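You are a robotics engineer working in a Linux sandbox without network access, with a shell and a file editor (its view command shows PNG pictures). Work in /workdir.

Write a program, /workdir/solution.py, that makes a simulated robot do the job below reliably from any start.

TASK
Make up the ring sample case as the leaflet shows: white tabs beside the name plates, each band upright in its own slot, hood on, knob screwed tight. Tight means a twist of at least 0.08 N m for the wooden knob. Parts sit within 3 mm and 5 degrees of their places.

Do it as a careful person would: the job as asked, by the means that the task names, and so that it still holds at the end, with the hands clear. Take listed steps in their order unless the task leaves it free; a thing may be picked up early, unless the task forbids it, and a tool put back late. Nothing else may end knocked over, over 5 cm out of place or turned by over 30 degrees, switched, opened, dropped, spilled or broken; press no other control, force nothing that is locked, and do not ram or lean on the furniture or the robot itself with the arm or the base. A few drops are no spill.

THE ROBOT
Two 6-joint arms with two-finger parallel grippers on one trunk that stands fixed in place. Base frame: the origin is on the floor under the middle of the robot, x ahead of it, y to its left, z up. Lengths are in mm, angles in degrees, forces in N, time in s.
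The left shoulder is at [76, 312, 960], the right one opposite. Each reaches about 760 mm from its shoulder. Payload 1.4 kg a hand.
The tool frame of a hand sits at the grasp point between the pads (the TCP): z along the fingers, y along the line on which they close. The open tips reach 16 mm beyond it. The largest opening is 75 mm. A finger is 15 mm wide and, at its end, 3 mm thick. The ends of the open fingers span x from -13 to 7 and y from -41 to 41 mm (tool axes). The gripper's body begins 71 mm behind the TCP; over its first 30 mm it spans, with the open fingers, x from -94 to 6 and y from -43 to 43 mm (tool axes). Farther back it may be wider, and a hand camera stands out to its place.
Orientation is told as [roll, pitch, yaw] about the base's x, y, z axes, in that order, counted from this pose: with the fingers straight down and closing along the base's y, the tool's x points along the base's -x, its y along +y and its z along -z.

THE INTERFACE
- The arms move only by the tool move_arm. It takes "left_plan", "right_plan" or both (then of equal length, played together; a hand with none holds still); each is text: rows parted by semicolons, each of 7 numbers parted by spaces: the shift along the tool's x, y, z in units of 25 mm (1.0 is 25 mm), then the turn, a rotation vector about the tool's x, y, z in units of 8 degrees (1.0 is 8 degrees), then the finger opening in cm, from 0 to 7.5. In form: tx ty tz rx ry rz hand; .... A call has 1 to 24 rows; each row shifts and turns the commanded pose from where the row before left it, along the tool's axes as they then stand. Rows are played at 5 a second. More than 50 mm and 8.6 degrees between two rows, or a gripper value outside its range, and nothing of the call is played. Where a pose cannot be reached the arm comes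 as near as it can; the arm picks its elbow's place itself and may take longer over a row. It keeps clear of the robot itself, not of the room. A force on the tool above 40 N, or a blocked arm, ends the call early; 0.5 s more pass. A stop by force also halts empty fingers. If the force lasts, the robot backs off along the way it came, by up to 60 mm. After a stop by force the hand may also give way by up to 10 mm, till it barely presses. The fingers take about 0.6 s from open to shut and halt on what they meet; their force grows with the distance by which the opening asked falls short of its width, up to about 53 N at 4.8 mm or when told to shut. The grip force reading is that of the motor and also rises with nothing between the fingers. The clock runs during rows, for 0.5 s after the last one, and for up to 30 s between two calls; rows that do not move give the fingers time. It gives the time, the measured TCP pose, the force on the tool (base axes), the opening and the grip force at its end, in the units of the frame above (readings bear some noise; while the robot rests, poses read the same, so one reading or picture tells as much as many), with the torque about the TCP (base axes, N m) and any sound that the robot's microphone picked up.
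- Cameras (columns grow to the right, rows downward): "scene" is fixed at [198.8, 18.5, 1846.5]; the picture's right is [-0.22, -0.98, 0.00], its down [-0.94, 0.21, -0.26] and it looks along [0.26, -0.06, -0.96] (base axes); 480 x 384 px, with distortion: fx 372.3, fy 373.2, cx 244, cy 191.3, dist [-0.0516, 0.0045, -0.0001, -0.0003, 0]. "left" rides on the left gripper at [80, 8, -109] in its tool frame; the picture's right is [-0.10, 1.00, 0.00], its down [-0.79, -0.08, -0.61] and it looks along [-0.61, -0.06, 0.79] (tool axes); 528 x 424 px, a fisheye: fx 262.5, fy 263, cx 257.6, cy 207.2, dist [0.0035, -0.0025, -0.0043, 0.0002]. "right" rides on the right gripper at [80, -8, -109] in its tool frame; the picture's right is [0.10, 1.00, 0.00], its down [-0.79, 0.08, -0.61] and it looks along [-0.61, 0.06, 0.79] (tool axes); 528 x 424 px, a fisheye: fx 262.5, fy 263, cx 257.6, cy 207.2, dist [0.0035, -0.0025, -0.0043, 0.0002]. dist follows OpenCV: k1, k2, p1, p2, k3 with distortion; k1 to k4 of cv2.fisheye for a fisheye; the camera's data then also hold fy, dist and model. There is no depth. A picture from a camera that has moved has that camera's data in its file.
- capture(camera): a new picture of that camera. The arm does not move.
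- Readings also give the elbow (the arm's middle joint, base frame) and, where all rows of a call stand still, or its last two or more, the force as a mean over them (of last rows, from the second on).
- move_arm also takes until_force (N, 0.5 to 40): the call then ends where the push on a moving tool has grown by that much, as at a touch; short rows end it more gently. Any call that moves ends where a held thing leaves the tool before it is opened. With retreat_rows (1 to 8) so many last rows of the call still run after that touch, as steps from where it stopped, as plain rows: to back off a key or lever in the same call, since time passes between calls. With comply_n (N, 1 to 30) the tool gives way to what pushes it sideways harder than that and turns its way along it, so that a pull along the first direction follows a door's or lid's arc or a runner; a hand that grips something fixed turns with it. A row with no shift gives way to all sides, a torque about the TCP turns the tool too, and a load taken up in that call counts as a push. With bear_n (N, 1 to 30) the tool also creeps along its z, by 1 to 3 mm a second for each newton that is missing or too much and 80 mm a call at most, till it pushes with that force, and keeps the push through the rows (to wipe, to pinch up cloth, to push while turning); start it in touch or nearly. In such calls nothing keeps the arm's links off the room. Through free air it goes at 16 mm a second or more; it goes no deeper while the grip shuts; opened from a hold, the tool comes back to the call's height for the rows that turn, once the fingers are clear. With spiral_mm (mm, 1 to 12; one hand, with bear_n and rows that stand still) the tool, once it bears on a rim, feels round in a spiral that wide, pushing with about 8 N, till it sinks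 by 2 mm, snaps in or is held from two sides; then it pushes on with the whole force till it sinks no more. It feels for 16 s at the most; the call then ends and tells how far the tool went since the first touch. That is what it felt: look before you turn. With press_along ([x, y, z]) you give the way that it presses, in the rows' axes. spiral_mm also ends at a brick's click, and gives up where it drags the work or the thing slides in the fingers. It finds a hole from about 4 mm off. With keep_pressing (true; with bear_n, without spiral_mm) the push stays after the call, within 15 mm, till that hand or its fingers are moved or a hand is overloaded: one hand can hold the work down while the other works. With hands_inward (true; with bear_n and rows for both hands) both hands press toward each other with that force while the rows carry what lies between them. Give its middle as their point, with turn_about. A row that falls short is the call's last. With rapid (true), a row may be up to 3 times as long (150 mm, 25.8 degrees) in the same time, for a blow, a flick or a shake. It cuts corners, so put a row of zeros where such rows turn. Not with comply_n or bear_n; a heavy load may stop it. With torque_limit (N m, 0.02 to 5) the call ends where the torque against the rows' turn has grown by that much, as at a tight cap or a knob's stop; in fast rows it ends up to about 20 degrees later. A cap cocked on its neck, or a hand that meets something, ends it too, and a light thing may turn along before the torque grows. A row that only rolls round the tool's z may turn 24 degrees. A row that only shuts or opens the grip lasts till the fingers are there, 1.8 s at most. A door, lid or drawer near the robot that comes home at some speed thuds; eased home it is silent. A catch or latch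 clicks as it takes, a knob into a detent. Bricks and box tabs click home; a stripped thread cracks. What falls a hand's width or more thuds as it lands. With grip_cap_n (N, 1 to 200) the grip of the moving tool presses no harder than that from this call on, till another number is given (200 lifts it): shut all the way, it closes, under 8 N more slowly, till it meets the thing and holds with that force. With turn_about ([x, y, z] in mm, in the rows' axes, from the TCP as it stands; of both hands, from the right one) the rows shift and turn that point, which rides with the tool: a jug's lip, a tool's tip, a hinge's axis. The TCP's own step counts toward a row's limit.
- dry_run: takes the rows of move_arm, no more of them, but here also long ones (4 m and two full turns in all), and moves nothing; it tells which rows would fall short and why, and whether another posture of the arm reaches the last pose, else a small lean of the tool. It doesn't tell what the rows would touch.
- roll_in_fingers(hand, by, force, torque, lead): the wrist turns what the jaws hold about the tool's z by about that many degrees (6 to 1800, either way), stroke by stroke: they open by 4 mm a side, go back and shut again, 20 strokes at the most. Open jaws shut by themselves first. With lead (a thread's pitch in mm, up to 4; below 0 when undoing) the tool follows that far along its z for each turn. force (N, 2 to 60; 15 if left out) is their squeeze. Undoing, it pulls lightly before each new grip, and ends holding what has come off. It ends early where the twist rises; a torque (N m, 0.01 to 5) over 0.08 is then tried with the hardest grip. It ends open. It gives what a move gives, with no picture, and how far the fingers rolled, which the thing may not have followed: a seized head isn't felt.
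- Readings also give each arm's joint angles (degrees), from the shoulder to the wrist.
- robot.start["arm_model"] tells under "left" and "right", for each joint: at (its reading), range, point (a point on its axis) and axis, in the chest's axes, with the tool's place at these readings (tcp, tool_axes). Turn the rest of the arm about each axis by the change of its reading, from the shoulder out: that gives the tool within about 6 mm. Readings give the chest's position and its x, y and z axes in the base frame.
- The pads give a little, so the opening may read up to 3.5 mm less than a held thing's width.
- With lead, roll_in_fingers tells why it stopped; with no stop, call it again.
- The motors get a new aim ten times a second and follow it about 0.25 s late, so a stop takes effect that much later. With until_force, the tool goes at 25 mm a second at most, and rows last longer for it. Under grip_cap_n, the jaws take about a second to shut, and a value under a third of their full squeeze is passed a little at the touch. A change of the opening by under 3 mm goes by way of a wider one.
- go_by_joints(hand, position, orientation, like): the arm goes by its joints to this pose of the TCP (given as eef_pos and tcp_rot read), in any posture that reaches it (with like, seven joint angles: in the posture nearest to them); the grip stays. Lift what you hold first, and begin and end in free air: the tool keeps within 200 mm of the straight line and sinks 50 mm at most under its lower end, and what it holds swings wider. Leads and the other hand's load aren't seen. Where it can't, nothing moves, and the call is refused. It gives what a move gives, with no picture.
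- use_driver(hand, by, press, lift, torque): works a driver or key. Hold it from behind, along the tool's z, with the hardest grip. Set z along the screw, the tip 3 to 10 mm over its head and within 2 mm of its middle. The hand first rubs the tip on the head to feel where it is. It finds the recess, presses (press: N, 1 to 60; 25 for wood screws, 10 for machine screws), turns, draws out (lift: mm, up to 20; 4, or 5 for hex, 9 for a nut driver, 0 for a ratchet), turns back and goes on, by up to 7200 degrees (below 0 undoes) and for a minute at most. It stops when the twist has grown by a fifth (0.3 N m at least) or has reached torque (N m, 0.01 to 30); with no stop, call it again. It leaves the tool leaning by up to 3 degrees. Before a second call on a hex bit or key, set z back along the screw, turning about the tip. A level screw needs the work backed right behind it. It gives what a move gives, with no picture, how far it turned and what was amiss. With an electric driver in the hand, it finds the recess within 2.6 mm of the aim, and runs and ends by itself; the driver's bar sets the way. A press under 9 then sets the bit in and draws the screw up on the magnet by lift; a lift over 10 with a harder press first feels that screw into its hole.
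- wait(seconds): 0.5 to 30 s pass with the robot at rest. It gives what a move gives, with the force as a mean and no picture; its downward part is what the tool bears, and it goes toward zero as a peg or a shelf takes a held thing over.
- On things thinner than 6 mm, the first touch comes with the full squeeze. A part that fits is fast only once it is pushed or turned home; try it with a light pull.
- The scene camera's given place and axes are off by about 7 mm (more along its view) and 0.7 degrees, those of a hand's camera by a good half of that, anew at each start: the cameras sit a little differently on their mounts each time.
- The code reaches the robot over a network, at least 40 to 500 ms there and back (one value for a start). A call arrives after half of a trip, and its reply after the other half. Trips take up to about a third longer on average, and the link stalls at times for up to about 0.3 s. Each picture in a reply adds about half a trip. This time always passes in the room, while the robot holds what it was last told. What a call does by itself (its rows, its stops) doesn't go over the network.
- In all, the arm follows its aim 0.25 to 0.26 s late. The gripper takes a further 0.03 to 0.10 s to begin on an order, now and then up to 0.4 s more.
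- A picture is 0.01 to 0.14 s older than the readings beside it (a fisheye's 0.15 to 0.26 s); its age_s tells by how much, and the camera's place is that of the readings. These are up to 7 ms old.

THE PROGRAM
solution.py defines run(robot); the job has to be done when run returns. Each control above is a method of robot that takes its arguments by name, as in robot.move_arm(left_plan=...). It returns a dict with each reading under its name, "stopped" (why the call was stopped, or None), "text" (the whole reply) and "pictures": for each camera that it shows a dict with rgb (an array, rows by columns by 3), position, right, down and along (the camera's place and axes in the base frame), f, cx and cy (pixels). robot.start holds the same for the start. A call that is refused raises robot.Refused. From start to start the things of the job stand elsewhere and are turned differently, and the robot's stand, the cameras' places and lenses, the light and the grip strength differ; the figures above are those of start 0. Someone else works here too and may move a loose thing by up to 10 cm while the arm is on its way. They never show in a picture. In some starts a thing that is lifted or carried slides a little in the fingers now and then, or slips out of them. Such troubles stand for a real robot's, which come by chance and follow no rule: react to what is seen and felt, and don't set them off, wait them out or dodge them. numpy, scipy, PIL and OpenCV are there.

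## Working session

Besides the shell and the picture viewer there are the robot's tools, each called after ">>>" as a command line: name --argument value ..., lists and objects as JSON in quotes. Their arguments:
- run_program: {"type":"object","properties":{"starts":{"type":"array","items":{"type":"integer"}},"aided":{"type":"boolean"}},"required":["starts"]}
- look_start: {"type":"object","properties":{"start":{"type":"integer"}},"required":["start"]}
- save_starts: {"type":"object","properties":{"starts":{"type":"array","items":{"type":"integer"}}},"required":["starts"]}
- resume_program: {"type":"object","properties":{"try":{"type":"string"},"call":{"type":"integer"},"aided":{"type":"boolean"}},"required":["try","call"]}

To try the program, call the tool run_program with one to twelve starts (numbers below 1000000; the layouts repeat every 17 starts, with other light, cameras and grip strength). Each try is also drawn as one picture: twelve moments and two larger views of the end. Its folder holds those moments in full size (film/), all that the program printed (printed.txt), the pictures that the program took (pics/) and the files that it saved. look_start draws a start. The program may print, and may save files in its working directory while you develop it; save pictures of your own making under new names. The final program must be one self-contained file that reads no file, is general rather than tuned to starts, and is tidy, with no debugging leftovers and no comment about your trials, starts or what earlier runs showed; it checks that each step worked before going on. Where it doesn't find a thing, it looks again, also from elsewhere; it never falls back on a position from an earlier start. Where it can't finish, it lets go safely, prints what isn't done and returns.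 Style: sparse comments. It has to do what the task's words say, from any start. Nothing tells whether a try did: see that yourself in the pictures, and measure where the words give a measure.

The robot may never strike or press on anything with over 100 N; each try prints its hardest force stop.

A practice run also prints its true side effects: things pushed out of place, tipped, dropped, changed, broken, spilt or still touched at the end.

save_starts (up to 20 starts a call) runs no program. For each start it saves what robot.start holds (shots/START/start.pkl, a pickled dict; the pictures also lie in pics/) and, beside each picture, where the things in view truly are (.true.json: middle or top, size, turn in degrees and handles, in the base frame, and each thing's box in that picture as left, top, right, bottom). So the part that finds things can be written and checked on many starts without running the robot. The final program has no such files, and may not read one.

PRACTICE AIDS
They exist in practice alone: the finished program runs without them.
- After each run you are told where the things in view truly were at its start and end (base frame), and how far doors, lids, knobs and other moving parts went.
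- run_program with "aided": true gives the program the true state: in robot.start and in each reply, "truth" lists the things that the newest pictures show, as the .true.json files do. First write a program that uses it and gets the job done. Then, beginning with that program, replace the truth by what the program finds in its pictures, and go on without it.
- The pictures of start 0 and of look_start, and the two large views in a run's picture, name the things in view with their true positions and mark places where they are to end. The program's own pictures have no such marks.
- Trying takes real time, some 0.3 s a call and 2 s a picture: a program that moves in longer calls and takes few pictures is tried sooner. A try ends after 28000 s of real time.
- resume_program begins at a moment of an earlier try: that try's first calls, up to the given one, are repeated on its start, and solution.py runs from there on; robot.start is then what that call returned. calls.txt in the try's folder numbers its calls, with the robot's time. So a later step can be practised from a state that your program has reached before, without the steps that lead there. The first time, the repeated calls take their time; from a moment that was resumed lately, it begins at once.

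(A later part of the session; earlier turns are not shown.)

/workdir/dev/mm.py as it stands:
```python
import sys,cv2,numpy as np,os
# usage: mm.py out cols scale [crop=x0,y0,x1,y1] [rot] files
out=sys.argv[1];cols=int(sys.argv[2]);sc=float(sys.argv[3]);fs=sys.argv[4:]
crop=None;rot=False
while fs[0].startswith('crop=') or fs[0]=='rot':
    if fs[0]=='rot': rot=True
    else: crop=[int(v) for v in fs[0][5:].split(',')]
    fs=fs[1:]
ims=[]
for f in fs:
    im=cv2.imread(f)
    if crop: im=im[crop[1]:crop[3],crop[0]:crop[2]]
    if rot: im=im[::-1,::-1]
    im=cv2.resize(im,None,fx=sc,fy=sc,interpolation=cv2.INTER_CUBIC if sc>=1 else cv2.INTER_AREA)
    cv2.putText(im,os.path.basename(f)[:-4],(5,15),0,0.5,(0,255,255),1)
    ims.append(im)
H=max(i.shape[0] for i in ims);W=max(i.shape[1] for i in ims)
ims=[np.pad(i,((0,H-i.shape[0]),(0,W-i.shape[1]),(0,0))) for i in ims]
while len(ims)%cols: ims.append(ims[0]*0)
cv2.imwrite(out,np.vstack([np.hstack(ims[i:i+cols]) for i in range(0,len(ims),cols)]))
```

View /tmp/a.png

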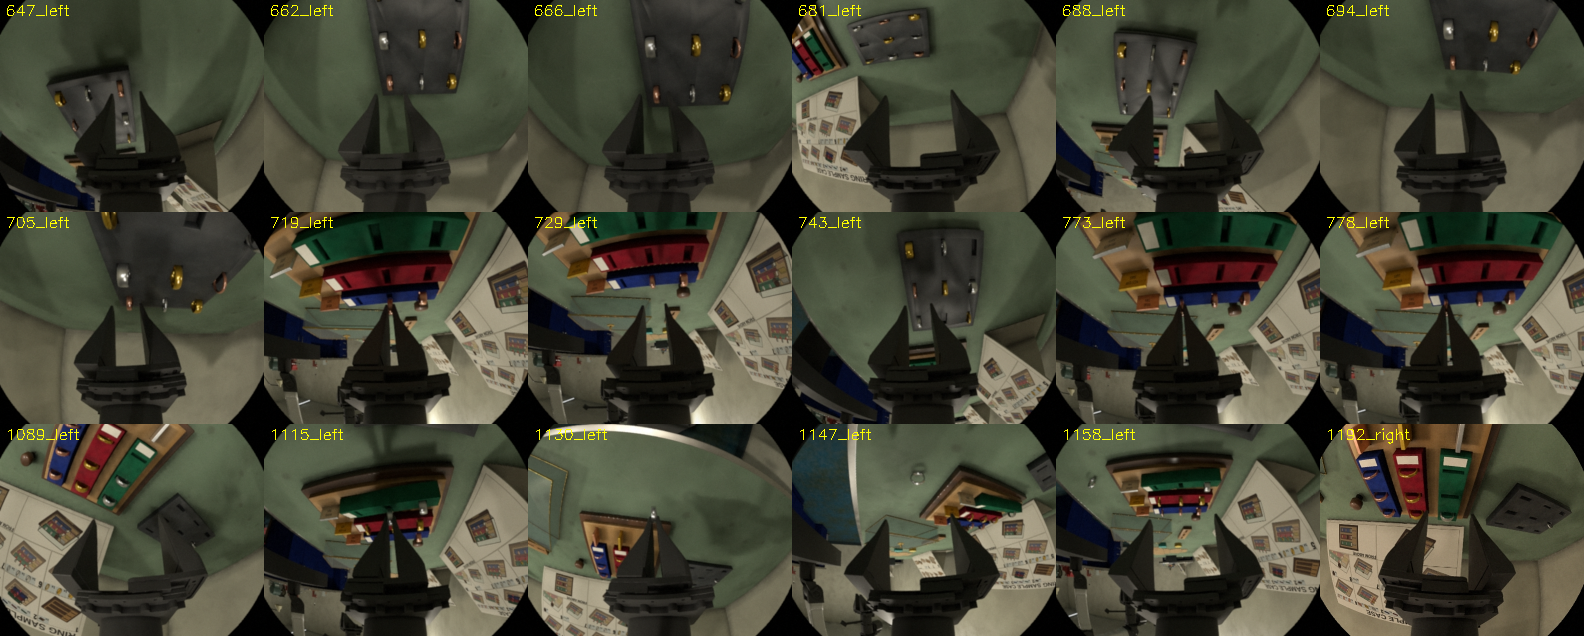

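View /tmp/b.png

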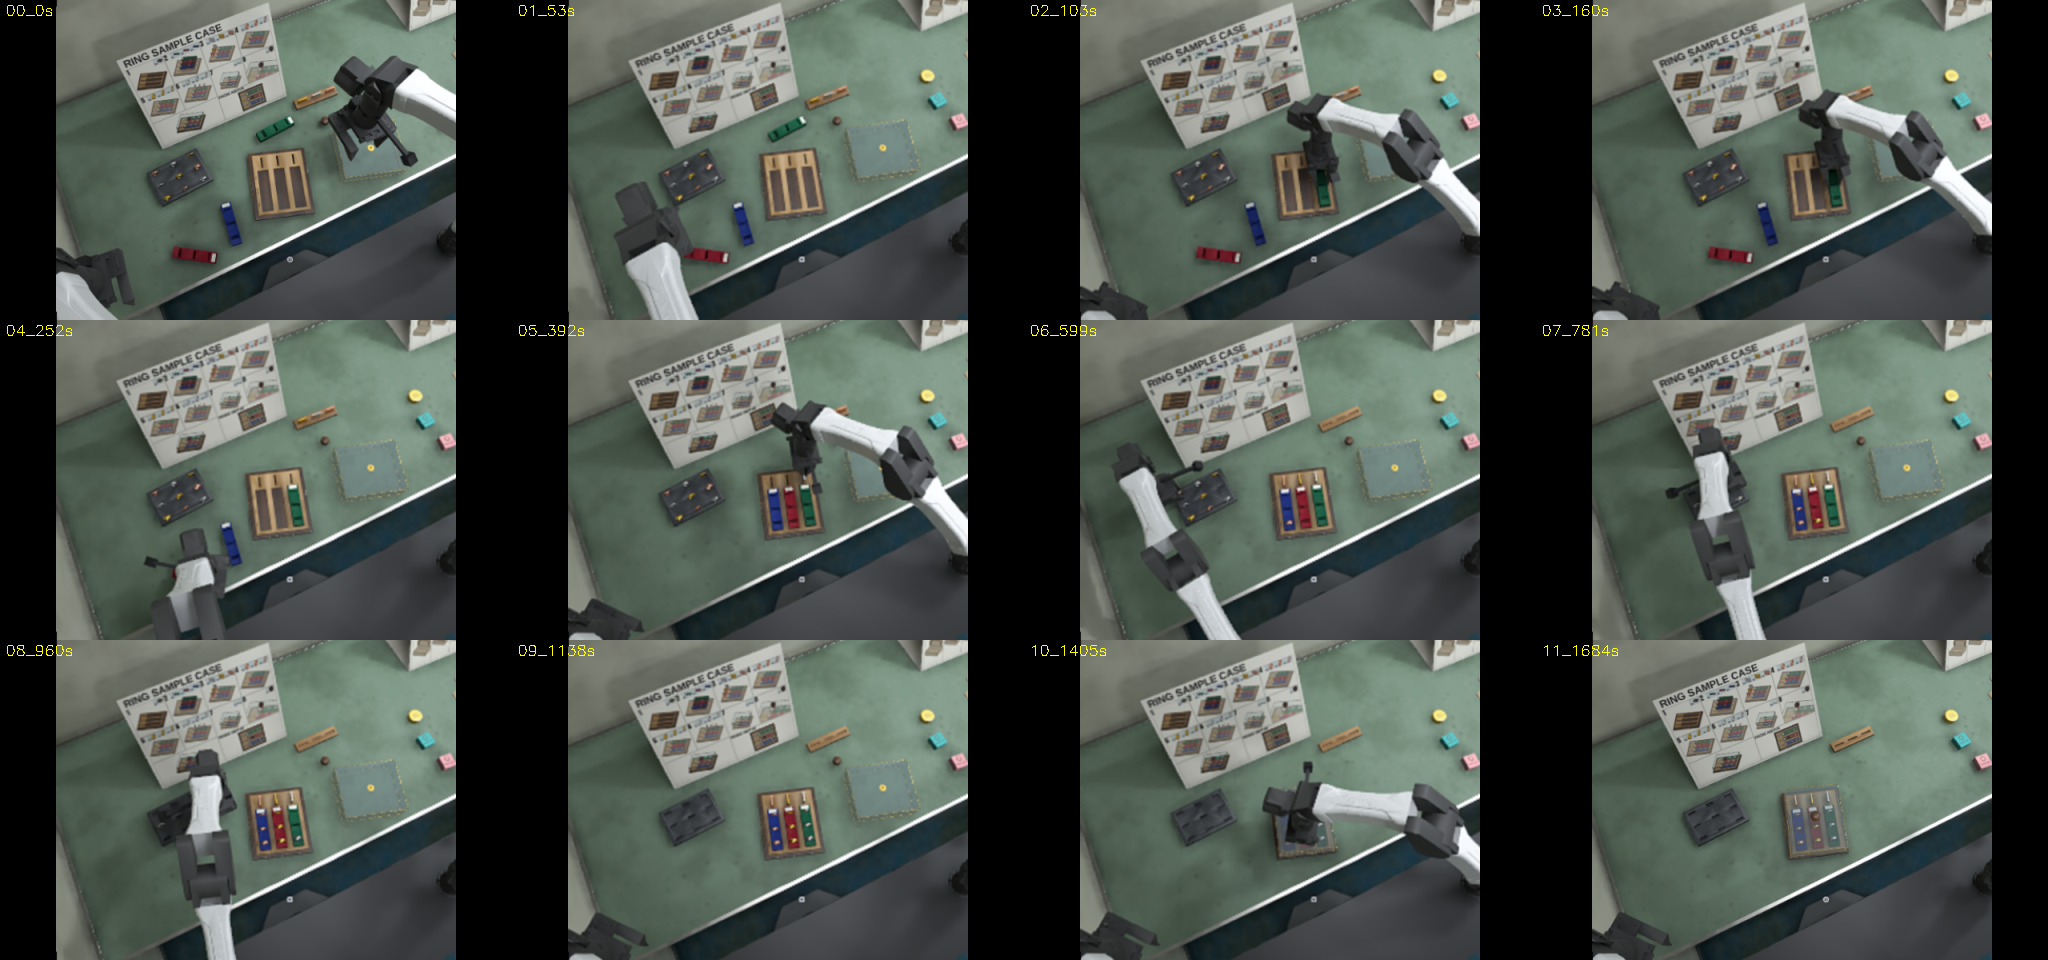

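```bash
cd /workdir/dev; P=../runs/046_start209/pics; Q=../runs/046_start211/pics; python mm.py /tmp/a.png 6 0.5 $(for n in 601 610 613 627 641 651; do echo $P/${n}_right.png; done) $(for n in 660 666 671 688 703 718; do echo $Q/${n}_right.png; done); python mm.py /tmp/b.png 6 0.6 crop=70,0,570,400 $(for s in $(seq 195 218); do echo /tmp/f$s.png; done); cd ..; md5sum solution.py runs/045_start195/solution.py runs/046_start218/solution.py; grep -n "^import\|^from" solution.py; grep -n "#" solution.py | cut -c1-170
```

```text
83aea0a7c2e2b52f66cb46b8ac25e14b  solution.py
83aea0a7c2e2b52f66cb46b8ac25e14b  runs/045_start195/solution.py
83aea0a7c2e2b52f66cb46b8ac25e14b  runs/046_start218/solution.py
1:from collections import namedtuple
2:from contextlib import suppress
3:from functools import cache, cached_property
5:import cv2
6:import numpy as np
7:from scipy import ndimage, optimize
8:from scipy.spatial import ConvexHull
9:from scipy.spatial.transform import Rotation
12:# ---------------------------------------------------------------- geometry
94:# -------------------------------------------------------------- kinematics
95:# Joint vectors here have the same sense on both arms: slew, shoulder, elbow,
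96:# wrist pitch, wrist lean, wrist roll.
143:# ---------------------------------------------------------------- pictures
224:# ----------------------------------------------------------------- gripper
225:# Outline of a finger as its camera sees it: tool x, distance from the pad, tool z.
317:# ------------------------------------------------------- colours and shapes
318:# Colours hold for pictures that are balanced on the table's colour.
518:# ------------------------------------------------------------------- parts
519:# A part's frame has z up as the part stands in the case, and y across its thin side.
520:# The case's x runs from the plate slots along the pockets.
612:# ------------------------------------------------------------- world model
783:# -------------------------------------------------------------------- arms
1051:# ---------------------------------------------------------- finding things
1126:# ------------------------------------------------------------ fallen parts
1226:        if self.shape is KNOB:  # its stem counts only where it stands out from its head
1309:# ------------------------------------------------------------------- bench
1526:# ---------------------------------------------------------------- planning
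1527:# Points on the hand, in tool axes, with the room that each needs; a finger's y counts from its pad.
1730:# ----------------------------------------------------------------- the job
1746:    # Getting about
1798:    # Finding things
1914:    # Moving parts
2035:        # The camera sees a plate edge on, so its place along the slot is also told by where it was blocked.
2157:    # The knob
2225:    # The whole
```

View /tmp/a.png

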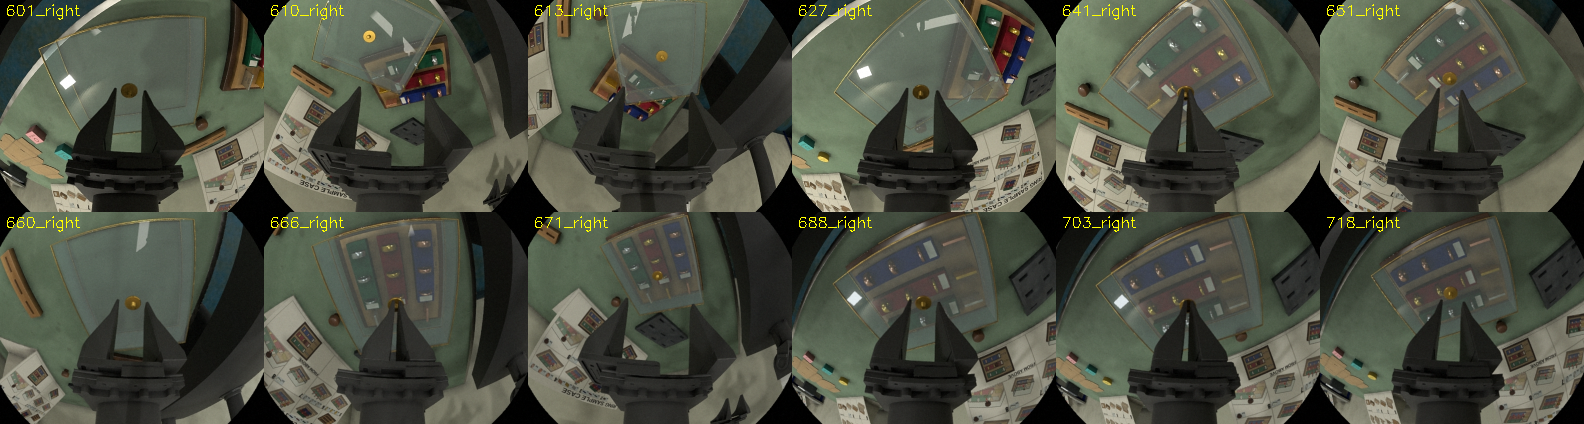

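View /tmp/b.png

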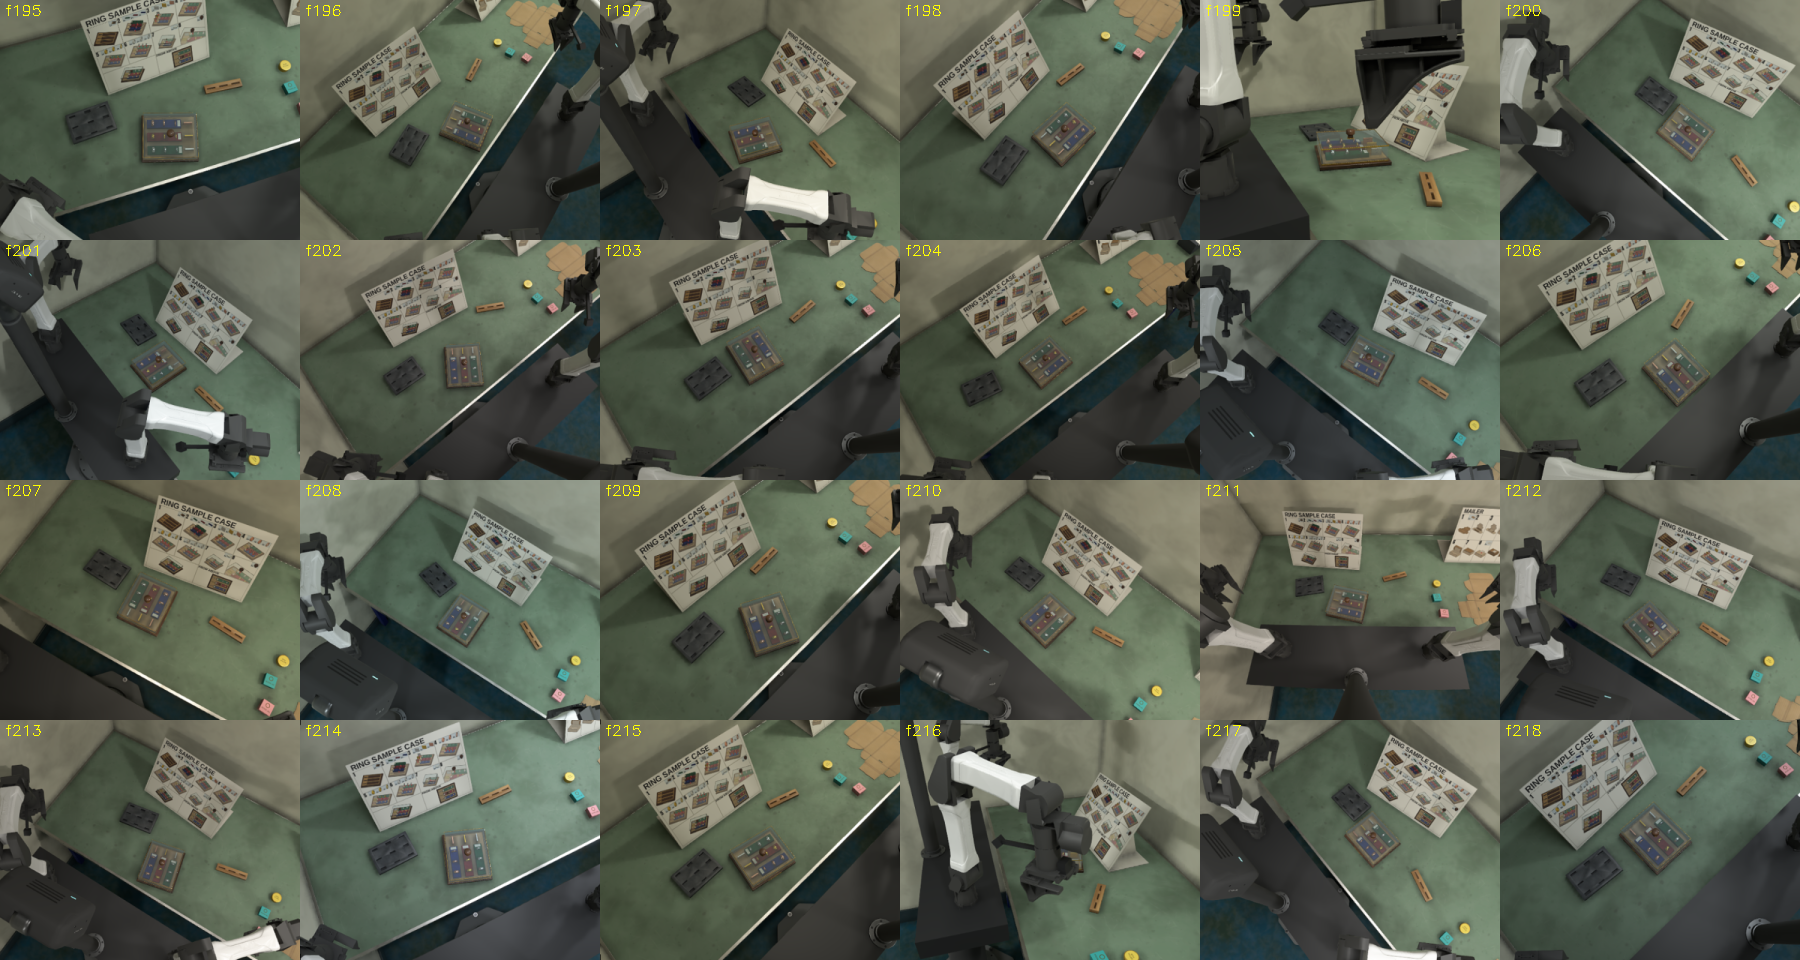

